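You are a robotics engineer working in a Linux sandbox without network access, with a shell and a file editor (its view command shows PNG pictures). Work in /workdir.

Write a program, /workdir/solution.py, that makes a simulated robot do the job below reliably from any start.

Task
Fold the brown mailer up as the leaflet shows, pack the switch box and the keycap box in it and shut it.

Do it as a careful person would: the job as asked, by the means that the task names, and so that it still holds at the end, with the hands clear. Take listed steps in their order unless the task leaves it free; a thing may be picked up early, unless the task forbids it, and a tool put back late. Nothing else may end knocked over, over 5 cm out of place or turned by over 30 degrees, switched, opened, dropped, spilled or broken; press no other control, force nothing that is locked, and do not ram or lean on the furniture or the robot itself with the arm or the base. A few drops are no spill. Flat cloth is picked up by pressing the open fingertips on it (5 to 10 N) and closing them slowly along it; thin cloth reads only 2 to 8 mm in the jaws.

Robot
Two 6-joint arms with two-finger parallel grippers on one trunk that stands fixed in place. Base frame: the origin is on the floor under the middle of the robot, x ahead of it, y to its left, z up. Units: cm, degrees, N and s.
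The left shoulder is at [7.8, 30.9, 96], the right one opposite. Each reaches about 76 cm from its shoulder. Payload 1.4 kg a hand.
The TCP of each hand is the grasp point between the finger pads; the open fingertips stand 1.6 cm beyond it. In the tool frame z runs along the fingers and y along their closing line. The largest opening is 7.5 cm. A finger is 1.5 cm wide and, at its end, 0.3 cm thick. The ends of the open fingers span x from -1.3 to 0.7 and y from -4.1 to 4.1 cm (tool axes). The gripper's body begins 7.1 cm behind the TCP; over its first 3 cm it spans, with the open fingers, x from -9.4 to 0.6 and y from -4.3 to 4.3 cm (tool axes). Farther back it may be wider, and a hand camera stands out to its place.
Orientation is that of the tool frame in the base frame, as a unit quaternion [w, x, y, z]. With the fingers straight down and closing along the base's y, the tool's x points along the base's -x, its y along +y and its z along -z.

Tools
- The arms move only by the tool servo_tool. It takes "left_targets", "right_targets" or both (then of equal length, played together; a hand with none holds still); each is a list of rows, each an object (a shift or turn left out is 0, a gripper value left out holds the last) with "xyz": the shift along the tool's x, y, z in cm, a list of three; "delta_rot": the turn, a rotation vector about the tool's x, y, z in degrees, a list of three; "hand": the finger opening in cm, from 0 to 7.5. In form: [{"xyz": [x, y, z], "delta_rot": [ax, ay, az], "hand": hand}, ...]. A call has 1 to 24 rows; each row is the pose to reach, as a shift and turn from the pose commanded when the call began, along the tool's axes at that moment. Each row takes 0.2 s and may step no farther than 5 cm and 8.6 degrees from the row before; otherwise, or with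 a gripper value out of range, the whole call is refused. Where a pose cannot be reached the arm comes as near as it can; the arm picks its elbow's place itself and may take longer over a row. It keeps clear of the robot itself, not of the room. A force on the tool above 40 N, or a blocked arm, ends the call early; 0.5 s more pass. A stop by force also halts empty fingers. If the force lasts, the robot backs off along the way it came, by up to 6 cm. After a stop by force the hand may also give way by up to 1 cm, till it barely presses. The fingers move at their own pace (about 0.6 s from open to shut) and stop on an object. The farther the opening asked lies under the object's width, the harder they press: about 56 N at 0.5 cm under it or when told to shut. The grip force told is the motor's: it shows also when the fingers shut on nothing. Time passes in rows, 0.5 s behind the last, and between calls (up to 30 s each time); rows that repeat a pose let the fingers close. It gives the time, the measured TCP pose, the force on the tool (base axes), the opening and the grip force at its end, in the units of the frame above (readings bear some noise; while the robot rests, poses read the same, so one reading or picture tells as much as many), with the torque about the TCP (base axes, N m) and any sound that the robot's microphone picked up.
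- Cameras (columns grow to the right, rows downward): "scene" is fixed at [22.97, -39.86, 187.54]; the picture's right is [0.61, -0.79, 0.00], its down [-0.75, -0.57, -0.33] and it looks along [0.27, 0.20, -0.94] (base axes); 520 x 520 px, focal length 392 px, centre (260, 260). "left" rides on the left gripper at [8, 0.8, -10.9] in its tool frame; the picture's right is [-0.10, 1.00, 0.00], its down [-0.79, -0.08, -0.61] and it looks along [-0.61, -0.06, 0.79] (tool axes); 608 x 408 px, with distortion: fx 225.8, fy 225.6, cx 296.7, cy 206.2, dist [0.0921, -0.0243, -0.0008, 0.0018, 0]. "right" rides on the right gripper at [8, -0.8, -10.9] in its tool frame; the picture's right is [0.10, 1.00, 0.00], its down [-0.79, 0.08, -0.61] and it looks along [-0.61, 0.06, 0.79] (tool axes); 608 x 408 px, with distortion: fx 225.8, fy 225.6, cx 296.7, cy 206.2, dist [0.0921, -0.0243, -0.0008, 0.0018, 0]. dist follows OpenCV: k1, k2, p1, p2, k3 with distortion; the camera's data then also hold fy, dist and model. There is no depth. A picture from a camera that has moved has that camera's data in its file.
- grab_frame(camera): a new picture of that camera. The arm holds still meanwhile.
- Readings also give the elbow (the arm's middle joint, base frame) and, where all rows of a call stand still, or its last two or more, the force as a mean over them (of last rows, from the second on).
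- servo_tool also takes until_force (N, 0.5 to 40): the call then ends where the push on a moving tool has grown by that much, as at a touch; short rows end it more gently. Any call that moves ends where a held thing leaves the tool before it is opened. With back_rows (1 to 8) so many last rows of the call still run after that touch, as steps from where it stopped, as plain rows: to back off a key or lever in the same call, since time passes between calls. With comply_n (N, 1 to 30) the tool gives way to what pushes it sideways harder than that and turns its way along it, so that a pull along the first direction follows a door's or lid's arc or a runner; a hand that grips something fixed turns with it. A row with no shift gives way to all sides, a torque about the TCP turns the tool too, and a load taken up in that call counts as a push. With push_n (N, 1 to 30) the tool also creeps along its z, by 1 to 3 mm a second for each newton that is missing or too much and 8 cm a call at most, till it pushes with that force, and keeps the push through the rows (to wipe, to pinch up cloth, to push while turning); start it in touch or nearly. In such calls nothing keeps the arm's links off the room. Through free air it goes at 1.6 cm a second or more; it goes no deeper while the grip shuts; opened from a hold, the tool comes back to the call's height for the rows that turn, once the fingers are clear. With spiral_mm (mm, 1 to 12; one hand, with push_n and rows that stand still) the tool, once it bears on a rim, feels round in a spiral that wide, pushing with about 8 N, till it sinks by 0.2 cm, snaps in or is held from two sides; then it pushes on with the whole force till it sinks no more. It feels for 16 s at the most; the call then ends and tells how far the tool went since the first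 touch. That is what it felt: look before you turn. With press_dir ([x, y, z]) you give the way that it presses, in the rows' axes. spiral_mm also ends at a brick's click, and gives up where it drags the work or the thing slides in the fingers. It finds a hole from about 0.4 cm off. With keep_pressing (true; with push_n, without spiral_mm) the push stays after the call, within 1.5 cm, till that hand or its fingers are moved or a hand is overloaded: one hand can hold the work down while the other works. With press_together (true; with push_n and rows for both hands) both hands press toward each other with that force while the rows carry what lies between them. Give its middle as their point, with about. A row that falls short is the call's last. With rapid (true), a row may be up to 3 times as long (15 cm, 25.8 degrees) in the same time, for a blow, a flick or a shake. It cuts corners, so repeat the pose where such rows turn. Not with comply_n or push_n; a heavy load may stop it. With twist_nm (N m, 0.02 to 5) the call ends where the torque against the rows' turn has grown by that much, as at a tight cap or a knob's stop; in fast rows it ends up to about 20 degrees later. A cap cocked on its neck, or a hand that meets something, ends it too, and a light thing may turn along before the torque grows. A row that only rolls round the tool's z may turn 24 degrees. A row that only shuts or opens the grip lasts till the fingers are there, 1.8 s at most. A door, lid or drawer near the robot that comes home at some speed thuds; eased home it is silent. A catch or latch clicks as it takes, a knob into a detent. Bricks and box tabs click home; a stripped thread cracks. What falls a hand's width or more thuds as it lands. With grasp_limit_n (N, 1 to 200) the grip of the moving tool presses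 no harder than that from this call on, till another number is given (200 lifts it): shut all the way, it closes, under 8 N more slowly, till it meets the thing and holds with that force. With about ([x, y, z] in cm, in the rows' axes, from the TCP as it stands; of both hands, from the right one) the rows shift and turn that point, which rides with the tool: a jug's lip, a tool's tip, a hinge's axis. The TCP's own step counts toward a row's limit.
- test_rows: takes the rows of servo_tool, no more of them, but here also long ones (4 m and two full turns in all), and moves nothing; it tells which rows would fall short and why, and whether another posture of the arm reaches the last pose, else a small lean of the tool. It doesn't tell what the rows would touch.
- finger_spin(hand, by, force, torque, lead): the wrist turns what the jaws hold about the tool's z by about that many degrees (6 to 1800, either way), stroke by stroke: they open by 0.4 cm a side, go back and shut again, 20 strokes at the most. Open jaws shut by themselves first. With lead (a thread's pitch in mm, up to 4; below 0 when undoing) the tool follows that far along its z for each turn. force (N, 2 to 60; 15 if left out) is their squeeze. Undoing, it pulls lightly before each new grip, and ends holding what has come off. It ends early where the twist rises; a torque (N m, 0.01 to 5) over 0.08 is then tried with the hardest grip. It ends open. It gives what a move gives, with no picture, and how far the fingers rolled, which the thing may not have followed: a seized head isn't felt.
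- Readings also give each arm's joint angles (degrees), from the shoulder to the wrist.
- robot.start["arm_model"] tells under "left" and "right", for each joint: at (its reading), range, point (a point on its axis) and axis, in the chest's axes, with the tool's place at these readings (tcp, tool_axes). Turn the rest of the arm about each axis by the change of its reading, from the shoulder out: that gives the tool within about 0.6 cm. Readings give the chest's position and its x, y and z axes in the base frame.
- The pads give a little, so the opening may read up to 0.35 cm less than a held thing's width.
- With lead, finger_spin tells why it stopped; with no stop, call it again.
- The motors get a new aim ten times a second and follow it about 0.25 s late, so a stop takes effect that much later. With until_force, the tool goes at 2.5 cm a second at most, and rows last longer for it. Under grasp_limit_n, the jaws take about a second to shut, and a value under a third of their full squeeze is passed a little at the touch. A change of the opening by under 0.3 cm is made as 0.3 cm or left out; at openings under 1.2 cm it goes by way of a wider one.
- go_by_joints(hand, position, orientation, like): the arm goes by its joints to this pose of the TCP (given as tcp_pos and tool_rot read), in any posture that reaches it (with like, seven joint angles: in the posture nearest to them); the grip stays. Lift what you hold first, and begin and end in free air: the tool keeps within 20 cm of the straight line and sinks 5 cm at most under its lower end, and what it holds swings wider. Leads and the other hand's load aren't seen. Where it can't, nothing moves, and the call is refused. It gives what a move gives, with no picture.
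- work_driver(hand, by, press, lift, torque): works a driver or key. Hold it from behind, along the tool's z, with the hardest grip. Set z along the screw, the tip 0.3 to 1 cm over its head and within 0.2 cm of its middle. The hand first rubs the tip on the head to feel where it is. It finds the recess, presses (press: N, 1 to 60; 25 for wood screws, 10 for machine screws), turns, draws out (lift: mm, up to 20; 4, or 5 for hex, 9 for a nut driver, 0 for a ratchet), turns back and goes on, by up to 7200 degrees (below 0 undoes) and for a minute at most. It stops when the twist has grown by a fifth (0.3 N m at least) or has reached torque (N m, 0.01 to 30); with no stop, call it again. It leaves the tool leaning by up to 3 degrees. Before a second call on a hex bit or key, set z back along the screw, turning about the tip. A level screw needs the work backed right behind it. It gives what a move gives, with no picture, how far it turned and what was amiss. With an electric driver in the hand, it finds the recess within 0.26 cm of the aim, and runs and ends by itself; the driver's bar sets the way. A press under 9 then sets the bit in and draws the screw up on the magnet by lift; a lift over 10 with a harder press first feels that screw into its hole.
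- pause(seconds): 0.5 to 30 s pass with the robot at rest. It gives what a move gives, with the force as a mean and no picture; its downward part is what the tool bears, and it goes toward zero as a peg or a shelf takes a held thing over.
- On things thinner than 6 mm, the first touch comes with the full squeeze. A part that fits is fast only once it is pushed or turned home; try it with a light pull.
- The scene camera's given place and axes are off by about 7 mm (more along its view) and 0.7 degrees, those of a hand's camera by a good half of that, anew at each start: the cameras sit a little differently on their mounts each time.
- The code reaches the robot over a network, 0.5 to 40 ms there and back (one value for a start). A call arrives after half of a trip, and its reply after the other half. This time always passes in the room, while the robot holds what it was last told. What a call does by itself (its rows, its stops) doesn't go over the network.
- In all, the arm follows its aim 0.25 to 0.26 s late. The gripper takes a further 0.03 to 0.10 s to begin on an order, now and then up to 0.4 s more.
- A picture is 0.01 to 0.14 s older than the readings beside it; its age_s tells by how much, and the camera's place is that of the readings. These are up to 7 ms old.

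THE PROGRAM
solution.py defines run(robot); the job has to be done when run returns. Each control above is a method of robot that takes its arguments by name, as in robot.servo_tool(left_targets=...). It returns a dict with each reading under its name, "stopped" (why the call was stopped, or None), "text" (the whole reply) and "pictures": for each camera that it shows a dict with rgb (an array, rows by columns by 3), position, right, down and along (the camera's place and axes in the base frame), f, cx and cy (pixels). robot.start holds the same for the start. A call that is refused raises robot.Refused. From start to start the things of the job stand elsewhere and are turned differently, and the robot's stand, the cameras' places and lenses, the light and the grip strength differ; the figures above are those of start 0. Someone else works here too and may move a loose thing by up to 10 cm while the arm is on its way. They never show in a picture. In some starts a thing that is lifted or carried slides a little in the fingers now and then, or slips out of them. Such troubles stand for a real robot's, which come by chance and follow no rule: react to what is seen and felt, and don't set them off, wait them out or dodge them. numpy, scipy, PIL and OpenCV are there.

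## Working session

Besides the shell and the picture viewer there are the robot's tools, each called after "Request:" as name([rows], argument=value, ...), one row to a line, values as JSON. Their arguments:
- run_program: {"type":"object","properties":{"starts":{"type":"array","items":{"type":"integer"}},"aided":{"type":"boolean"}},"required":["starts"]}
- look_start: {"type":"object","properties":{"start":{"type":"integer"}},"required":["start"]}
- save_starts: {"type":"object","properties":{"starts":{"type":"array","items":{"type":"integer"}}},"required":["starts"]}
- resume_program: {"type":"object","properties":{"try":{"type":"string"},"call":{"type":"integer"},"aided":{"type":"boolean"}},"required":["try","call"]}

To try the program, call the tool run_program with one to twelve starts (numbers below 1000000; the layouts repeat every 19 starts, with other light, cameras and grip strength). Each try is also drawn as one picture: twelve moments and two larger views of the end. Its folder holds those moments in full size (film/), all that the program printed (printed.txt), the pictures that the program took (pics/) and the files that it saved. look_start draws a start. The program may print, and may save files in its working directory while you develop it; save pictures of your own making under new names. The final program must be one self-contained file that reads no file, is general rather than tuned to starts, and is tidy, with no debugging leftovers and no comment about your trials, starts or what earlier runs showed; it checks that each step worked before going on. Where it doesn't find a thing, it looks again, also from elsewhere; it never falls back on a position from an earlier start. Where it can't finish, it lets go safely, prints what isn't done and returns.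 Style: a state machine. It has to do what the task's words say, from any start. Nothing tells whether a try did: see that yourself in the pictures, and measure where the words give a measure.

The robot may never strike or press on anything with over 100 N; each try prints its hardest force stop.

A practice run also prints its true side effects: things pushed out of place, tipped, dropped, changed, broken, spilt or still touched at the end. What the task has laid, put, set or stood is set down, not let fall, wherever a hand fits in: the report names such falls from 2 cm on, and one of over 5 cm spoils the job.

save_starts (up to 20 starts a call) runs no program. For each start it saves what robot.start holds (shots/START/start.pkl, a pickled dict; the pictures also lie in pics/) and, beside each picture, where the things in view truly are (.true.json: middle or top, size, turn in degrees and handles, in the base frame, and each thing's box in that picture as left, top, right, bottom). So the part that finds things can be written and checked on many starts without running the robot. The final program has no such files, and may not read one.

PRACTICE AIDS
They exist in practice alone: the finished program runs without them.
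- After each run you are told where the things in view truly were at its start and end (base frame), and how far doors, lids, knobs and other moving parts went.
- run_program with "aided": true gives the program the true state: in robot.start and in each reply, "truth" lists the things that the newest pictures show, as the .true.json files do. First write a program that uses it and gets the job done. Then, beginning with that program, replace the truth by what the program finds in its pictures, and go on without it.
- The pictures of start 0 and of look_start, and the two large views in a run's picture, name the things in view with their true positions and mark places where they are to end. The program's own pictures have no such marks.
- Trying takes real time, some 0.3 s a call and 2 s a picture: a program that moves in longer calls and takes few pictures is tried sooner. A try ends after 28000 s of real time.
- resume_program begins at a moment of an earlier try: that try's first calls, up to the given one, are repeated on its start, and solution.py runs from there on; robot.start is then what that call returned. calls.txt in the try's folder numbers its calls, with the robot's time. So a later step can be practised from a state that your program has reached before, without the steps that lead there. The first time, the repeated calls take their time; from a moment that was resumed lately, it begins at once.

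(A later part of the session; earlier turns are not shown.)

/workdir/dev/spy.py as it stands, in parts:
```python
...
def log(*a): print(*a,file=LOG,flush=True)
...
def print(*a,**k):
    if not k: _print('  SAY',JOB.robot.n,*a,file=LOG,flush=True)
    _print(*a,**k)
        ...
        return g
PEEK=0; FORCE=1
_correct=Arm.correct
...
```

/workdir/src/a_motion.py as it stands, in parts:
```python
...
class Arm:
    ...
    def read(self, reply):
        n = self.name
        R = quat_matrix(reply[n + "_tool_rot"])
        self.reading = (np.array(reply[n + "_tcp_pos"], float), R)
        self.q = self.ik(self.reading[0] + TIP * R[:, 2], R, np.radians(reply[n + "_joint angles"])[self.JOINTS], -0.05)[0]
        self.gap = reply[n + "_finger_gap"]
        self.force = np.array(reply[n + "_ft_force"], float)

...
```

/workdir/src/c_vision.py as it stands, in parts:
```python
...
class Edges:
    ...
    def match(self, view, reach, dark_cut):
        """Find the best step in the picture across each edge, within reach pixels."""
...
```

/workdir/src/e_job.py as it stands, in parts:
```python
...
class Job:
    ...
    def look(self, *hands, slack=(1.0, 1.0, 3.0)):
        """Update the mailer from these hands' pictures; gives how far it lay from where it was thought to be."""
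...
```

```bash
cd /workdir; sed -i 's/PEEK=0; FORCE=1/PEEK=0; FORCE=0/' dev/spy.py; cat > dev/tr <<'E'
#!/bin/bash
# tr RUN FROM TO : compact trace
cd /workdir; R=$(ls -d runs/*$1* | tail -1); awk -v a=${2:-0} -v b=${3:-9999} '$1>=a&&$1<=b' $R/trace.txt | grep -v -E "go_b" | sed -E 's/ f\([^)]*\)//g; s/ +/ /g; s/-0\.0/0/g; s/0\.0/0/g' | awk '{m=""; for(i=1;i<=NF;i++) if($i~/^M/){m=$i; if(m==p) $i=""; p=m} print}' | sed -E 's/ +/ /g' | grep -v -E "grab $" | cut -c1-130
E
cat > dev/lg <<'E'
#!/usr/bin/env python3
# lg PREFIX : one compact line per run
import sys,glob,re
for R in sorted(glob.glob(f'/workdir/runs/{sys.argv[1]}*')):
    o=[];L=open(R+'/log.txt').read().split('\n')
    for l in L:
        if l.startswith('=='):
            m=re.match(r'== (\w+) ?(\d)? ?call (\d+)',l); o.append(''.join(w[:2] for w in m[1].split('_'))+(m[2] or '')+'@'+m[3])
        elif 'SAY' in l: o.append('<'+l.split(None,1)[1][:70]+'>')
        elif l.startswith(('END','FAIL')): o.append(l[:200])
        elif re.match(r'  look.* d[-0-9.,]+!',l):
            m=re.match(r'  look (\d+) \w+ (q\S+) (d\S+)',l)
            if not o[-1].startswith('!'+m[1]): o.append('!'+m[1]+m[2]+m[3][:-1])
    print(R[14:],' '.join(o)[:int((sys.argv+[900])[2])])
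E
dev/tr 095_start4 252 277; grep -E "box" runs/095_start4/log.txt | head -12 | tr '\n' ' '
```

```text
252 park:907 l(-12.1,34.9,22.0) e(0,-0.1,0) g7.49 r(-12.3,35.2,21.7) e(-0.2,0.2,-0.3) g7.49 M45.1,1.8,3
253 park:907 r(-12.3,35.2,21.7) e(-0.2,0.2,-0.3) g7.49 
254 approach:899 l(-5.3,7.1,10.9) e(-0.2,-0.1,-0.4) g2.62 
257 turn:1389 l(-5.2,5.1,7.3) e(-0.1,0,-0.1) g2.62 
258 turn:1391 l(-5.1,3.0,3.3) e(0,0,0) g0.24 M45.0,1.8,3
259 carry:1218 l(-5.1,3.2,3.3) e(0.1,0.2,0) g0.24 M46.0,2.1,45 F=90
260 carry:1218 l(-5.1,3.0,3.4) e(0.1,0,0) g0.24 M46.2,2.0,45
261 leave:915 l(-5.2,7.6,12.2) e(-0.1,0,0.1) g2.54 M46.3,1.9,44
262 turn:1395 l(-9.1,11.9,16.0) e(-0.1,-0.1,0) g2.54 
263 park:907 r(-33.6,16.8,21.8) e(-0.2,0.1,-0.2) g7.49 
264 find_box:978 l(21.3,19.8,17.9) e(0.1,0,-0.1) g7.49 
266 pick:1001 l(26.2,15.2,7.0) e(-0.2,0,0.1) g7.49 
269 pick:1011 l(26.3,14.9,3.4) e(0,0,0) g6.60 
270 pick:1013 l(26.2,15.0,0.7) e(-0.1,0.1,-0.1) g6.60 
271 pick:1015 l(26.2,15.0,0.7) e(0,0.2,-0.2) g4.56 
272 pick:1016 l(26.1,15.2,1.5) e(-0.2,0.3,-0.3) g4.56 
273 pack:1403 l(26.2,15.2,8.1) e(-0.1,0.3,0.3) g4.56 
274 approach:899 l(-1.9,4.1,9.7) e(0.1,0.1,-0.2) g4.56 M52.8,-7.4,90 B=90 w+=-13
277 withdraw:1579 l(26.3,15.1,10.6) e(0,0.2,-0.2) g4.56 
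  box 30 swi d0.9,-1.9,-1.8   box 30 key d-1.2,-1.8,-3.0   box 32 swi d0.8,-2.1,-1.8   box 35 swi d0.8,-2.0,-3.0   box 50 key d-1.4,-1.5,-1.8   box 53 key d-1.4,-1.7,-1.8   box 265 swi d1.0,-2.0,-2.8   box 268 swi d1.2,-2.3,-4.0   box 310 swi d1.0,-2.1,-0.5   box 313 swi d1.2,-2.4,-3.0   SAY 466 Not done: the switch box isn't packed; the keycap box isn't packed; the mailer isn't shut 
```

```bash
cd /workdir; dev/tr 095_start0 193 232; echo; dev/tr 095_start11 211 241
```

```text
193 look:878 grab M46.8,1.1,1
194 steady:1291 l(-5.2,4.5,3.0) e(-0.1,0,-0.2) g0.23 M46.7,1.1,1
195 right_back:1310 r(17.1,12.3,15.0) e(-0.1,0,0) g00 
196 right_back:1311 r(4.0,5.7,17.9) e(0.5,0.4,0.4) g00 M46.7,1.2,1 t2 B=93 L=8
197 right_back:1312 r(10.4,12.4,17.3) e(-0.3,0.1,-0.3) g00 B=86 L=1
198 approach:899 r(0,24.0,13.0) e(0,0,0) g00 M46.7,1.3,1
201 roll_side:1329 l(-5.1,5.4,5.3) e(0,0.3,-0.1) g0.23 M46.6,1.7,1 t10 B=84 F=85 o+=4
202 roll_side:1329 l(-5.1,5.2,5.3) e(0,0.1,-0.1) g0.23 t11
203 roll_side:1330 r(0,23.6,3.3) e(0,0.3,0) g00 t11
204 roll_side:1330 r(0,23.3,3.2) e(0,0,-0.1) g00 t11
205 roll_side:1331 r(-0.1,19.2,1.1) e(-0.1,0,-0.2) g00 t11
206 roll_side:1332 l(-5.8,4.7,2.9) e(-0.2,0.2,-0.2) g0.23 M46.5,1.6,1 F=83 i-=4 o+=1 o-=8 t-=5
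207 roll_side:1333 r(-0.5,9.1,10.8) e(0.2,-0.3,0.4) g00 fe-=88 i-=7 o-=81 t-=8
208 roll_side:1334 l(-5.4,4.8,2.9) e(-0.3,0.3,-0.2) g0.23 M46.5,1.6,2 F=92
209 roll_side:1335 r(-0.6,8.3,1.7) e(0.1,0.2,0.4) g4.07 M46.5,1.6,1 fe-=89 i-=89 o-=89 t-=75
210 latch:1346 r(-0.6,8.2,1.7) e(-0.2,-0.3,-0.2) g0.95 M46.4,1.3,1 i-=110 t-=69
211 latch:1348 r(-0.5,8.2,1.1) e(-0.1,-0.3,0.6) g0.99 
212 latch:1349 r(-0.3,8.4,1.2) e(0.1,-0.1,0.2) g2.47 i-=104
213 latch:1346 r(-0.3,8.2,1.9) e(0.1,-0.3,0) g1.03 i-=110
214 latch:1348 r(-0.4,8.1,0.9) e(0,-0.4,0.4) g1.03 
215 latch:1349 r(-0.2,8.3,1.2) e(0.2,-0.2,0.2) g2.55 M46.4,1.3,0 i-=105
216 latch:1346 r(-0.3,8.1,1.9) e(0.1,-0.4,0) g0.84 i-=112
217 latch:1346 r(-0.4,8.1,1.9) e(0,-0.4,0) g0.84 M46.3,1.3,0
218 latch:1348 r(-0.5,8.1,1.6) e(-0.1,-0.4,1.1) g0.84 M46.3,1.3,1
219 latch:1349 r(-0.3,8.2,1.8) e(0.1,-0.3,0.8) g2.55 M46.3,1.3,0 i-=103 t-=67
220 latch:1346 r(-0.2,8.2,2.0) e(0.2,-0.3,0.1) g1.06 M46.3,1.2,0 i-=110 t-=68
221 latch:1348 r(-0.5,8.2,1.0) e(-0.1,-0.3,0.5) g1.06 M46.4,1.3,0
222 latch:1349 r(-0.3,8.2,1.2) e(0.1,-0.3,0.2) g2.47 M46.3,1.2,0 i-=105
223 leave:915 l(-4.1,10.6,12.2) e(0.9,-0.6,1.6) g2.51 M46.4,0.4,0 fe+=92 i-=99 t-=66
224 withdraw:1588 l(-4.9,11.2,21.7) e(0.1,0,1.7) g2.51 M46.3,0.4,0
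225 leave:915 r(-6.8,8.8,8.7) e(-0.2,0.3,-0.2) g4.83 M39.6,-1.5,1 t8 F=88 i-=84 o-=85 t-=52
226 withdraw:1588 r(-6.7,8.8,18.7) e(-0.2,0.3,-0.2) g4.83 M39.4,-1.4,1 t8
227 park:907 l(-12.1,34.5,21.8) e(0.6,0.1,-0.2) g7.49 r(-13.7,35.7,22.1) e(-0.1,0,0.1) g7.49 M39.8,-1.7,3 fe-=82 i-=65 o-=49 t-=41
228 overlook:920 l(-13.0,16.9,29.7) e(-0.1,0.6,0.7) g7.49 r(-13.4,17.7,29.0) e(0,0.1,0) g7.49 be-=87 F=85

211 roll_side:1329 l(-5.3,5.4,5.2) e(-0.2,0.3,-0.2) g0.23 M45.3,0.7,2 t10 B=84 F=84 o+=4
212 roll_side:1329 l(-5.2,5.2,5.3) e(-0.1,0.1,-0.1) g0.23 M45.4,0.6,2 t11
213 roll_side:1330 r(0.1,23.4,3.4) e(0.1,0.1,0.1) g00 t11
214 roll_side:1331 r(0,19.2,1.2) e(0,0,-0.1) g00 t11
215 roll_side:1332 l(-5.7,4.8,3.0) e(-0.2,0.3,-0.2) g0.23 M45.5,0.6,2 i-=5 o+=1 o-=10 t-=6
216 roll_side:1333 r(-0.6,9.0,10.8) e(0.1,-0.4,0.4) g00 o-=85
217 roll_side:1334 l(-5.3,4.8,3.0) e(-0.2,0.3,-0.2) g0.23 M45.4,0.6,2 F=92
218 roll_side:1335 r(-0.8,8.4,1.5) e(-0.1,0.4,0.2) g4.04 be-=89 fe-=89 i-=86 o-=88 t-=76
219 latch:1346 r(-0.7,8.6,1.7) e(-0.3,0.1,-0.2) g1.04 M45.4,0.4,2 i-=109 t-=70
220 latch:1348 r(-0.9,8.6,1.1) e(-0.5,0.1,0.6) g0.85 
221 latch:1349 r(-0.6,8.7,1.1) e(-0.2,0.2,0.1) g2.46 i-=106
222 latch:1346 r(-0.4,8.4,1.9) e(0,-0.1,0) g1.09 M45.4,0.4,1 i-=108
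223 latch:1348 r(-0.6,8.4,0.7) e(-0.2,-0.1,0.2) g1.09 
224 latch:1349 r(-0.4,8.8,1.0) e(0,0.3,0) g2.50 
225 latch:1346 r(-0.3,8.5,1.8) e(0.1,0,-0.1) g0.92 i-=112 t-=68
226 latch:1346 r(-0.4,8.4,1.8) e(0,-0.1,-0.1) g0.91 
227 latch:1348 r(-0.4,8.4,1.0) e(0,-0.1,0.5) g0.92 
228 latch:1349 r(-0.5,8.4,1.1) e(-0.1,-0.1,0.1) g2.52 i-=104
229 latch:1346 r(-0.4,8.4,2.0) e(0,-0.1,0.1) g1.14 M45.4,0.3,1 i-=110
230 latch:1348 r(-0.6,8.5,0.8) e(-0.2,0,0.3) g0.85 M45.4,0.4,1
231 latch:1349 r(-0.5,8.6,1.1) e(-0.1,0.1,0.1) g2.46 i-=106
232 leave:915 l(-4.3,10.6,12.1) e(0.7,-0.6,1.5) g2.54 M45.3,-0.4,2 i-=100 t-=66
233 withdraw:1588 l(-4.9,11.3,21.3) e(0.1,0.1,1.3) g2.54 
234 leave:915 r(-6.6,8.7,8.7) e(-0.1,0.2,-0.1) g4.81 M39.0,-2.0,3 t3 F=85 i-=84 o-=85 t-=53
235 withdraw:1588 r(-6.6,8.7,18.7) e(-0.1,0.2,-0.2) g4.81 t4
236 park:907 l(-11.4,35.1,21.9) e(0.5,0.1,-0.1) g7.50 r(-12.7,34.9,21.8) e(-0.1,-0.1,-0.2) g7.50 M44.4,-2.2,5 t74 i-=65 o-=50 t-=4
237 overlook:920 l(-12.0,17.6,29.8) e(0.1,0.5,0.8) g7.50 r(-12.7,16.8,28.9) e(-0.2,-0.1,-0.1) g7.50 t74 B=80
240 look:878 grab t74
241 look:878 grab t74
```

```bash
cd /workdir; for s in 16 4 8 2; do echo "-- $s"; grep -E "roll_side:133[35]|latch|right_back:1312" runs/095_start$s/trace.txt | sed -E 's/ f\([^)]*\)//; s/ M[-0-9.,]+//; s/ +/ /g; s/(roll_side|latch|right_back)://' | head -24| cut -c1-100; done; grep -h "call" runs/095_start{16,4,8,2}/log.txt | grep -i click | cut -c1-70
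```

```text
-- 16
186 1312 r(10.6,12.5,17.7) e(-0.0,0.2,0.2) g0.00 B=86 F=91 L=2
198 1333 r(-0.6,9.0,10.6) e(0.1,-0.4,0.2) g0.00 be-=88 fe-=88 o-=85
200 1335 r(-0.8,8.4,1.3) e(-0.1,0.4,-0.0) g4.05 i-=77 o-=89 t-=86
201 1346 r(-0.7,8.5,1.5) e(-0.3,0.0,-0.4) g1.03 i-=107 t-=72
202 1348 r(-0.8,8.4,0.7) e(-0.4,-0.1,0.2) g1.03 i-=98 t-=81
203 1349 r(-0.5,9.0,0.9) e(-0.1,0.5,-0.1) g2.55 B=88
214 1333 l(-0.7,9.1,10.6) e(-0.0,-0.3,0.2) g0.00 t1 F=86 fe+=88 o+=82 t+=12
216 1335 l(-0.7,8.6,1.5) e(0.0,0.6,0.2) g4.04 i+=71 o+=89 t+=92
217 1346 l(-0.8,8.3,1.7) e(-0.4,-0.2,-0.2) g2.08 t1 i+=84 t+=83
218 1346 l(-0.6,8.7,1.9) e(-0.2,0.2,-0.0) g1.08 t1 i+=108 t+=70
219 1346 l(-0.6,8.6,1.8) e(-0.2,0.1,-0.1) g0.97 t+=72
220 1348 l(-0.5,8.7,0.6) e(-0.1,0.2,0.1) g0.97 i+=100 t+=80
221 1349 l(-0.1,8.7,1.0) e(0.3,0.2,0.0) g2.48
222 1346 l(-0.1,8.5,1.8) e(0.3,0.0,-0.1) g1.06
223 1348 l(-0.5,8.6,0.6) e(-0.1,0.1,0.1) g1.06 i+=99
224 1349 l(-0.2,8.9,0.8) e(0.2,0.4,-0.2) g2.48
-- 4
211 1312 r(10.6,12.3,17.4) e(-0.0,0.0,-0.2) g0.00 B=86 F=91 L=1
221 1333 r(-0.6,9.0,10.6) e(0.1,-0.4,0.2) g0.00 t1 be-=88 fe-=88 o-=83
223 1335 r(-0.8,8.3,1.3) e(-0.1,0.3,-0.0) g4.03 i-=71 o-=89 t-=92
224 1346 r(-0.8,7.9,1.5) e(-0.4,-0.6,-0.4) g2.11 i-=84 t-=83
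225 1346 r(-0.7,8.5,1.6) e(-0.3,-0.0,-0.3) g0.98 i-=107 t-=73
226 1346 r(-0.6,8.6,1.7) e(-0.2,0.1,-0.2) g0.96
227 1348 r(-0.5,8.5,0.6) e(-0.1,-0.0,0.1) g0.96 i-=101 t-=79
228 1349 r(-0.3,8.7,0.9) e(0.1,0.2,-0.1) g2.47
229 1346 r(-0.1,8.5,2.1) e(0.3,-0.0,0.2) g1.08
230 1348 r(-0.6,8.5,0.5) e(-0.2,0.0,-0.0) g1.08 B=88 i-=97 t-=82
231 1349 r(-0.3,9.1,1.0) e(0.1,0.6,0.0) g2.47
242 1333 l(-0.6,9.1,10.8) e(0.1,-0.3,0.4) g0.00 F=86 fe+=88 i+=7 o+=80 t+=12
244 1335 l(-0.5,8.3,1.5) e(0.2,0.2,0.2) g4.03 i+=62 o+=89 t+=98
245 1346 l(-0.5,8.0,1.6) e(-0.1,-0.5,-0.3) g2.14 t1 i+=82 t+=84
246 1346 l(-0.4,8.5,1.7) e(0.0,-0.0,-0.2) g0.94 i+=110 t+=70
247 1346 l(-0.5,8.4,1.8) e(-0.1,-0.1,-0.1) g0.91 t1
248 1348 l(-0.5,8.4,0.8) e(-0.1,-0.1,0.3) g0.96 F=88 i+=98 t+=82
249 1349 l(-0.5,8.6,0.9) e(-0.1,0.1,-0.1) g2.54
-- 8
214 1312 r(10.6,12.3,17.7) e(-0.0,-0.0,0.2) g0.00 B=86 F=91 L=2
225 1333 r(-0.5,9.0,10.9) e(0.2,-0.4,0.4) g0.00 be-=88 fe-=88 o-=83
227 1335 r(-0.7,8.3,1.5) e(-0.0,0.3,0.2) g4.04 i-=69 o-=89 t-=93
228 1346 r(-0.6,8.4,1.6) e(-0.2,-0.1,-0.3) g0.94 i-=108 t-=72
229 1346 r(-0.5,8.4,1.7) e(-0.1,-0.1,-0.2) g0.94
230 1348 r(-0.5,8.3,0.9) e(-0.1,-0.2,0.4) g0.96 i-=101 t-=80
231 1349 r(-0.3,8.5,1.1) e(0.1,0.0,0.1) g2.44
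232 1346 r(-0.3,8.4,2.1) e(0.1,-0.1,0.2) g1.06
233 1348 r(-0.4,8.2,0.8) e(0.0,-0.3,0.3) g1.06 B=88 i-=98 t-=81
234 1349 r(-0.4,8.6,1.1) e(-0.0,0.1,0.1) g2.46
246 1333 l(-0.6,9.0,10.7) e(0.1,-0.4,0.3) g0.00 t1 F=87 fe+=88 i+=6 o+=83 t+=7
248 1335 l(-0.4,8.6,1.5) e(0.3,0.6,0.2) g4.04 t1 i+=76 o+=89 t+=88
249 1346 l(-0.5,8.5,1.7) e(-0.1,0.0,-0.2) g0.98 t1 i+=109 t+=70
250 1348 l(-0.3,8.5,0.7) e(0.1,-0.0,0.2) g0.98 t1 i+=101 t+=79
251 1349 l(-0.2,8.9,0.9) e(0.2,0.4,-0.1) g2.48 t1
252 1346 l(-0.2,8.5,2.0) e(0.2,0.0,0.1) g1.08
253 1348 l(-0.4,8.5,0.7) e(0.0,-0.0,0.2) g1.08
254 1349 l(-0.3,8.9,0.9) e(0.1,0.4,-0.1) g2.48
255 1346 l(-0.2,8.5,2.1) e(0.2,0.0,0.2) g0.92
256 1348 l(-0.2,8.7,2.1) e(0.2,0.2,1.6) g0.86
257 1348 l(-0.3,8.6,1.8) e(0.1,0.1,1.3) g0.84
258 1349 l(-0.4,8.7,1.0) e(-0.0,0.2,0.0) g2.44
259 1346 l(-0.3,8.5,1.8) e(0.1,-0.0,-0.1) g1.06
260 1348 l(-0.4,8.6,0.6) e(-0.0,0.1,0.1) g1.06 i+=99
-- 2
218 1312 r(10.7,12.4,17.6) e(0.0,0.2,0.0) g0.00 B=86 F=91 L=2
228 1333 r(-0.6,9.0,10.7) e(0.1,-0.4,0.3) g0.00 fe-=88 o-=84 t-=7
230 1335 r(-0.7,8.3,1.5) e(0.0,0.3,0.2) g4.04 be-=89 i-=85 o-=88 t-=76
231 1346 r(-0.7,8.4,1.6) e(-0.3,-0.1,-0.3) g1.03 i-=109 t-=70
232 1348 r(-0.5,8.3,0.8) e(-0.1,-0.2,0.3) g0.99 i-=105 t-=74
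233 1349 r(-0.4,8.6,0.9) e(0.0,0.1,-0.1) g2.48
234 1346 r(-0.3,8.4,2.0) e(0.1,-0.1,0.1) g1.08
235 1348 r(-0.3,8.4,0.5) e(0.1,-0.1,0.0) g1.09 i-=99 t-=80
236 1349 r(-0.3,8.8,1.1) e(0.1,0.3,0.1) g2.48 B=88
249 1333 l(-0.7,9.1,10.6) e(-0.0,-0.3,0.2) g0.00 o+=84
251 1335 l(-0.5,8.5,1.7) e(0.2,0.4,0.4) g4.03 be+=89 fe+=89 i+=65 o+=89 t+=96
252 1346 l(-0.4,8.4,1.8) e(-0.0,-0.1,-0.1) g1.07 i+=108 t+=70
253 1346 l(-0.4,8.5,1.8) e(-0.0,0.0,-0.1) g1.25
254 1346 l(-0.5,8.5,1.8) e(-0.1,-0.0,-0.1) g0.96 t+=72
255 1348 l(-0.1,8.5,0.9) e(0.3,-0.0,0.4) g0.97 i+=100 t+=80
256 1349 l(-0.2,8.7,1.1) e(0.2,0.2,0.1) g2.47 F=89
  call 202 ['heard: click']
  call 223 ['heard: click']
  call 230 ['heard: click']
  call 248 ['heard: click']
  call 233 ['heard: click']
  call 313 ['heard: click']
  call 235 ['heard: click']
  call 255 ['heard: click']
```

```bash
cd /workdir && ls src dev && cat src/a_motion.py src/b_model.py
```

```text
dev:
ev.py
fr.py
fr2.py
fr3.py
hand.py
kin.py
kinc.py
lg
lib.py
lk.py
mk
mock.py
mock2.py
mock3.py
model0.py
mont.py
old
plan.py
see
spy.py
st.py
sub.py
tr
xp2.py

src:
a_motion.py
b_model.py
c_vision.py
d_hand.py
e_job.py
import numpy as np
import cv2

HANDS = ("left", "right")
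UP = np.array([0.0, 0.0, 1.0])
TIP = 1.4            # from the TCP to the fingertips, cm


# ---------------------------------------------------------------- geometry

def vec(*a):
    return np.array(a, float)


def unit(v):
    v = np.asarray(v, float)
    return v / np.linalg.norm(v)


def exp_rot(v):
    return cv2.Rodrigues(np.asarray(v, float))[0]


def log_rot(R):
    w = 0.5 * vec(R[2, 1] - R[1, 2], R[0, 2] - R[2, 0], R[1, 0] - R[0, 1])
    s, c = np.linalg.norm(w), 0.5 * (np.trace(R) - 1)
    if s < 1e-5:
        return w if c > 0 else cv2.Rodrigues(R)[0].ravel()
    return w * np.arctan2(s, c) / s


def rot(axis, deg):
    return exp_rot(unit(axis) * np.radians(deg))


def square(R):
    u, _, vt = np.linalg.svd(R)
    return u @ vt


def quat_matrix(q):
    w, x, y, z = unit(q)
    return np.array([[1 - 2 * (y * y + z * z), 2 * (x * y - w * z), 2 * (x * z + w * y)],
                     [2 * (x * y + w * z), 1 - 2 * (x * x + z * z), 2 * (y * z - w * x)],
                     [2 * (x * z - w * y), 2 * (y * z + w * x), 1 - 2 * (x * x + y * y)]])


def heading(deg):
    return vec(np.cos(np.radians(deg)), np.sin(np.radians(deg)), 0)


def wrap(deg):
    return (deg + 180) % 360 - 180


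def lean(toward, deg, yaw):
    """Tool axes: upright with the camera looking along yaw, then the fingers swung by deg toward a heading."""
    upright = np.column_stack([-heading(yaw), heading(yaw + 90), -UP])
    return rot(heading(toward - 90), deg) @ upright


class Aim:
    """A fingertip pose, with the jaw opening and the force that the tip is to exert."""

    def __init__(self, p, R, grip=None, force=(0, 0, 0)):
        self.p, self.R, self.grip, self.force = np.array(p, float), R, grip, np.array(force, float)

    def toward(self, other, s):
        R = self.R @ exp_rot(s * log_rot(self.R.T @ other.R))
        return Aim(self.p + s * (other.p - self.p), R, other.grip, self.force + s * (other.force - self.force))

    def shifted(self, d, grip=None, force=(0, 0, 0)):
        return Aim(self.p + d, self.R, grip, force)


# ---------------------------------------------------------------- arms

class Blocked(Exception):
    """A move ended early."""


class Slipped(Blocked):
    """A move ended because the jaws lost what they held."""


class Arm:
    """One arm: kinematics, calibration, and aims that make up for the joints' friction and softness."""

    PLAY = np.radians([0.26, 0.12, 0.55, 0.45, 0.42, 0.38])     # lag of a moving joint behind its aim
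    SAG = np.radians([0, 0.27, -0.1, 0, 0, 0])
    STIFFNESS = vec(80, 80, 80, 10, 10, 10) * 100               # N cm / rad
    JOINTS = [0, 1, 3, 4, 5, 6]

    def __init__(self, name, start):
        model, k = start["arm_model"][name], self.JOINTS
        chest = np.array(start["chest position"], float)
        self.name = name
        self.home = np.radians(model["at"])[k]
        self.limits = np.radians(model["range"])[k]
        self.points = np.array(model["point"])[k] + chest
        self.axes = np.array([unit(a) for a in np.array(model["axis"])[k]])
        self.R0 = square(np.array(model["tool_axes"]).T)
        self.p0 = np.array(model["tcp"]) + chest + TIP * self.R0[:, 2]
        self.offset = np.zeros(6)        # true joint angles less the read ones
        self.read(start)
        self.resync()

    def fk(self, q):
        """Fingertip place, tool axes and Jacobian."""
        R, t, points, axes = np.eye(3), np.zeros(3), np.empty((6, 3)), np.empty((6, 3))
        for i in range(6):
            points[i], axes[i] = R @ self.points[i] + t, R @ self.axes[i]
            r = exp_rot(self.axes[i] * (q[i] - self.home[i]))
            t, R = t + R @ (self.points[i] - r @ self.points[i]), R @ r
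        p = R @ self.p0 + t
        return p, R @ self.R0, np.vstack([np.cross(axes, p - points).T, axes.T])

    def ik(self, p, R, q, margin=0.0):
        """Joint angles nearest to a pose, and what is left of the error; the tip's place goes before its axes."""
        weight = vec(1, 1, 1, 6, 6, 6)
        low, high = self.limits[:, 0] + margin, self.limits[:, 1] - margin
        low[2] += 3 * margin
        for _ in range(40):
            here, axes, J = self.fk(q)
            e, J = weight * np.r_[p - here, log_rot(R @ axes.T)], weight[:, None] * J
            step = np.linalg.solve(J.T @ J + 0.3 * np.eye(6), J.T @ e)
            free = ~((q <= low) & (step < 0) | (q >= high) & (step > 0))
            if not free.all():
                J = J * free
                step = np.linalg.solve(J.T @ J + 0.3 * np.eye(6), J.T @ e)
            q = np.clip(q + step * min(1.0, 0.4 / (np.abs(step).max() + 1e-12)), low, high)
            if np.abs(step).max() < 1e-4:
                break
        return q, np.linalg.norm(e)

    def read(self, reply):
        n = self.name
        R = quat_matrix(reply[n + "_tool_rot"])
        self.reading = (np.array(reply[n + "_tcp_pos"], float), R)
        self.q = self.ik(self.reading[0] + TIP * R[:, 2], R, np.radians(reply[n + "_joint angles"])[self.JOINTS], -0.05)[0]
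        self.gap = reply[n + "_finger_gap"]
        self.force = np.array(reply[n + "_ft_force"], float)

    def pose(self):
        """Where the fingertips truly are."""
        return Aim(*self.fk(self.q + self.offset)[:2])

    def resync(self):
        self.sent = self.reading
        self.goal, self.q_goal = self.pose(), self.q.copy()
        self.lead, self.nudge, self.effort = np.zeros(6), np.zeros(6), np.zeros(6)

    def command(self, aim):
        """The TCP pose to send so that the fingertips get to aim."""
        q = self.ik(aim.p, aim.R, self.q_goal + self.offset, np.radians(5))[0] - self.offset
        step = q - self.q_goal
        self.lead = np.clip(self.lead + 6 * step / np.radians(0.5), -1, 1)
        self.nudge *= np.exp(-np.abs(step) / np.radians(2))
        self.goal, self.q_goal = aim, q
        _, R, J = self.fk(q)
        shoulder = vec(0, 1, 0, 0, 0, 0) * np.radians(abs(J[2, 1] - np.cross(J[3:, 1], 13 * R[:, 2])[2]))
        q = q + self.lead * (self.PLAY + 0.019 * shoulder) + self.SAG - 0.01 * shoulder
        q = q + self.nudge + self.effort + J[:3].T @ aim.force / self.STIFFNESS
        p, R, _ = self.fk(np.clip(q, self.limits[:, 0] + 0.03, self.limits[:, 1] - 0.03))
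        return p - TIP * R[:, 2], R

    def miss(self):
        return self.fk(self.q_goal + self.offset)[0] - self.pose().p

    def correct(self):
        """Lean each joint's aim toward what is left of its error."""
        J = self.fk(self.q_goal)[2] * vec(1, 1, 1, 12, 12, 12)[:, None]
        e = np.linalg.solve(J.T @ J + 60 * np.eye(6), J.T @ J @ (self.q_goal - self.q))
        off = np.abs(e) > np.radians(0.1)
        gain = np.interp(self.lead * np.sign(e), [-0.7, 0.5, 0.7], [-0.5, 0, 0.8])      # a joint that turns back overshoots
        self.nudge = np.clip(self.nudge + gain * e * off, -0.05, 0.05)
        self.lead = np.where(off, np.sign(e), self.lead)

    def strain(self, most):
        """Push harder toward the aim, by no more than so many newtons."""
        levers = np.maximum(np.linalg.norm(self.fk(self.q_goal)[2][:3], axis=0), 6)
        effort = self.effort + 0.9 * (self.q_goal - self.q)
        self.effort = np.clip(effort, -most * levers / self.STIFFNESS, most * levers / self.STIFFNESS)


class Rig:
    """Both arms, moved along paths of fingertip aims."""

    def __init__(self, robot):
        self.robot, self.reply, self.heard = robot, robot.start, ""
        self.arms = {h: Arm(h, robot.start) for h in HANDS}

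    def take(self, reply):
        self.reply = reply
        self.heard += " ".join(line for line in reply["text"].split("\n") if "click" in line or "thud" in line)
        for arm in self.arms.values():
            arm.read(reply)

    def move(self, paths, speed=18.0, **options):
        """Play the hands' paths together, point by point; speed in cm/s."""
        paths = {h: p if isinstance(p, list) else [p] for h, p in paths.items()}
        rows = {h: [] for h in paths}
        for k in range(max(map(len, paths.values()))):
            legs = {h: (self.arms[h].goal, p[min(k, len(p) - 1)]) for h, p in paths.items()}
            count = max(max(np.linalg.norm(b.p - a.p) / (0.2 * speed), np.linalg.norm(log_rot(a.R.T @ b.R)) / 0.11,
                            np.linalg.norm(b.force - a.force) / 2.0, 1) for a, b in legs.values())
            count = int(np.ceil(count - 1e-6))
            for i in range(1, count + 1):
                for h, (a, b) in legs.items():
                    rows[h].append((*self.arms[h].command(a.toward(b, i / count)), b.grip))
        self.send(rows, options)

    def send(self, rows, options):
        rows = self.subdivide(rows)
        for first in range(0, len(next(iter(rows.values()))), 24):
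            targets = {}
            for h, line in rows.items():
                p0, R0 = self.arms[h].sent
                targets[h + "_targets"] = [
                    {"xyz": (R0.T @ (p - p0)).tolist(), "delta_rot": np.degrees(log_rot(R0.T @ R)).tolist(),
                     **({} if grip is None else {"hand": float(grip)})} for p, R, grip in line[first:first + 24]]
                self.arms[h].sent = line[first:first + 24][-1][:2]
            self.take(self.robot.servo_tool(**targets, **options))
            if self.reply["stopped"] or "out of reach" in self.reply["text"]:
                for h in rows:
                    self.arms[h].resync()
                why = self.reply["stopped"] or next(line for line in self.reply["text"].split("\n") if "out of reach" in line)
                raise (Slipped if "left the tool" in why else Blocked)(why)

    def subdivide(self, rows):
        """Split the rows that step farther than the servo allows."""
        last = {h: Aim(*self.arms[h].sent) for h in rows}
        out = {h: [] for h in rows}
        for step in zip(*rows.values()):
            aims = {h: Aim(*row) for h, row in zip(rows, step)}
            count = int(1 + max(max(np.linalg.norm(a.p - last[h].p) / 4.7, np.linalg.norm(log_rot(last[h].R.T @ a.R)) / 0.14)
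                                for h, a in aims.items()))
            for h, a in aims.items():
                out[h] += [(b.p, b.R, b.grip) for b in (last[h].toward(a, (i + 1) / count) for i in range(count))]
            last = aims
        return out

    def settle(self, hands, within=0.2, tries=3):
        """Bring the hands onto their aims by what the readings tell."""
        for _ in range(tries):
            off = [self.arms[h] for h in hands if np.linalg.norm(self.arms[h].miss()) > within]
            if not off:
                break
            for arm in off:
                arm.correct()
            self.move({arm.name: arm.goal for arm in off})

    def anchor(self, hand):
        """In free air, give the servo an absolute aim; rows count from it."""
        try:
            reply = self.robot.go_by_joints(hand=hand, position=self.reply[hand + "_tcp_pos"],
                                            orientation=self.reply[hand + "_tool_rot"], like=self.reply[hand + "_joint angles"])
        except self.robot.Refused:
            return
        self.arms[hand].resync()
        self.take(reply)


# ---------------------------------------------------------------- the mailer and the boxes

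TABLE = 74.0         # height of the table top
BOARD = 0.3          # thickness of the card
MID = BOARD / 2


def whole(half):
    return half + [(u, -v) for u, v in half[::-1] if v]


def cut_blank():
    """The flat blank's panels as name: (parent, point on the crease, direction away from it, outline).

    u runs from the floor's middle toward the lid and v to the left; a name's last sign tells the side.
    """
    panels = {
        "floor": (None, (0, 0), (1, 0), whole([(-5.15, 8.85), (5.15, 8.85)])),
        "front": ("floor", (-5.15, 0), (-1, 0), whole([(-9.9, 0), (-10.2, 0.7), (-10.9, 1), (-10.9, 8.5), (-5.15, 8.5)])),
        "back": ("floor", (5.15, 0), (1, 0), whole([(5.15, 8.5), (11, 8.5)])),
        "lid": ("back", (11, 0), (1, 0), whole([(11, 7.75), (20.93, 7.75)])),
        "flap": ("lid", (20.93, 0), (1, 0), whole([(20.93, 7.3), (24.5, 7.2), (25.6, 6.7), (26.05, 5.7)])),
    }
    ear = [(5.5, 8.5), (5.5, 13), (5.8, 13.3), (9.2, 13.3), (10.75, 11), (10.75, 8.5)]
    wing = [(11.2, 7.75), (11.9, 9.6), (13.5, 11.3), (15.8, 12.65), (18.3, 12.65), (20.2, 7.75)]
    for s, tag in ((1, "+"), (-1, "-")):
        for name, parent, crease, outline in (
                ("front_ear", "front", 8.5, [(-u, v) for u, v in ear]),
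                ("back_ear", "back", 8.5, ear),
                ("wing", "lid", 7.75, wing),
                ("outer", "floor", 8.85, [(-5.15, 8.85), (-5.15, 14.62), (5.15, 14.62), (5.15, 8.85)]),
                ("top", "outer" + tag, 14.62, [(-4.8, 14.62), (-4.8, 15.32), (4.8, 15.32), (4.8, 14.62)]),
                ("inner", "top" + tag, 15.32, [(-4.75, 15.32), (-4.75, 20.95), (4.75, 20.95), (4.75, 15.32)])):
            panels[name + tag] = (parent, (0, s * crease), (0, s), [(u, s * v) for u, v in outline])
    return panels


PANELS = cut_blank()
NAMES = list(PANELS)
CREASES = NAMES[1:]


def lineage(name):
    """The creases that carry a panel."""
    return [] if name == "floor" else [name] + lineage(PANELS[name][0])


def panel_raster():
    """The flat blank at ten cells to the cm, each cell holding its panel's number."""
    raster = np.full((600, 600), -1, np.int32)
    for k, name in enumerate(NAMES):
        cv2.fillPoly(raster, [np.int32(np.round(np.array(PANELS[name][3])[:, ::-1] * 10 + 300))], k)
    return raster


RASTER = panel_raster()


def panel_at(uv):
    cell = np.clip(uv * 10 + 300.5, 0, 599).astype(int)
    return RASTER[cell[..., 0], cell[..., 1]]


def rim_samples():
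    """Points along the panels' outlines: place, outward normal, panel, and the crease they lie on (or -1)."""
    rows = []
    for k, name in enumerate(NAMES):
        outline = np.array(PANELS[name][3], float)
        for a, b in zip(outline, np.roll(outline, -1, 0)):
            count, d = int(np.linalg.norm(b - a) / 0.5), unit(b - a)
            n = vec(d[1], -d[0]) * (1 if panel_at((a + b) / 2 + 0.2 * vec(-d[1], d[0])) == k else -1)
            for i in range(count if count > 1 else 0):
                p = a + (b - a) * (i + 0.5) / count
                other = panel_at(p + 0.16 * n)
                joined = other >= 0 and (PANELS[name][0] == NAMES[other] or PANELS[NAMES[other]][0] == name)
                rows.append((*p, *n, k, max(k, other) if joined else -1))
    rows = np.array(rows)
    return rows[:, :2], rows[:, 2:4], rows[:, 4].astype(int), rows[:, 5].astype(int)


RIM, RIM_NORMAL, RIM_PANEL, RIM_CREASE = rim_samples()


class Mailer:
    """Where the mailer's floor lies, and how far each crease is folded."""

    def __init__(self, x, y, yaw):
        self.pose = vec(x, y, yaw)
        self.fold = dict.fromkeys(CREASES, 0.0)
        self.doubt = {}                  # how far off the angle of each crease that has been worked may be

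    def frames(self, **fold):
        """For each panel the turn and shift that take it from the flat blank to its place, in the floor's axes."""
        frames = {"floor": (np.eye(3), np.zeros(3))}
        for name in CREASES:
            parent, pivot, away, _ = PANELS[name]
            R, t = frames[parent]
            r = exp_rot(np.radians(fold.get(name, self.fold[name])) * vec(away[1], -away[0], 0))
            pivot = vec(*pivot, MID)
            frames[name] = (R @ r, t + R @ (pivot - r @ pivot))
        return frames

    def place(self):
        return rot(UP, self.pose[2]), vec(*self.pose[:2], TABLE)

    def placed(self):
        """The panels' turns and the shifts of their middle planes, in the base frame."""
        R0, t0 = self.place()
        R, t = map(np.array, zip(*self.frames().values()))
        return R0 @ R, (t + MID * R[:, :, 2]) @ R0.T + t0

    def polygons(self):
        return [np.array(PANELS[name][3]) @ R[:, :2].T + t for name, R, t in zip(NAMES, *self.placed())]


class Box:
    """One of the things to pack; pose is its middle and the heading of its length."""

    HEIGHT = 1.7

    def __init__(self, name, length, width, colour):
        self.name, self.length, self.width, self.colour = name, length, width, colour
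        self.pose, self.base, self.packed = None, TABLE, False

    def fits(self, gap):
        """Whether jaws that read this gap hold the box across its width."""
        return abs(gap - self.width + 0.1) < 0.45

    def corners(self, pose):
        along, across = self.length / 2 * heading(pose[2]), self.width / 2 * heading(pose[2] + 90)
        return np.array([vec(*pose[:2], self.base + z) + a * along + b * across
                         for z in (0, self.HEIGHT) for a, b in ((1, 1), (1, -1), (-1, -1), (-1, 1))])
```

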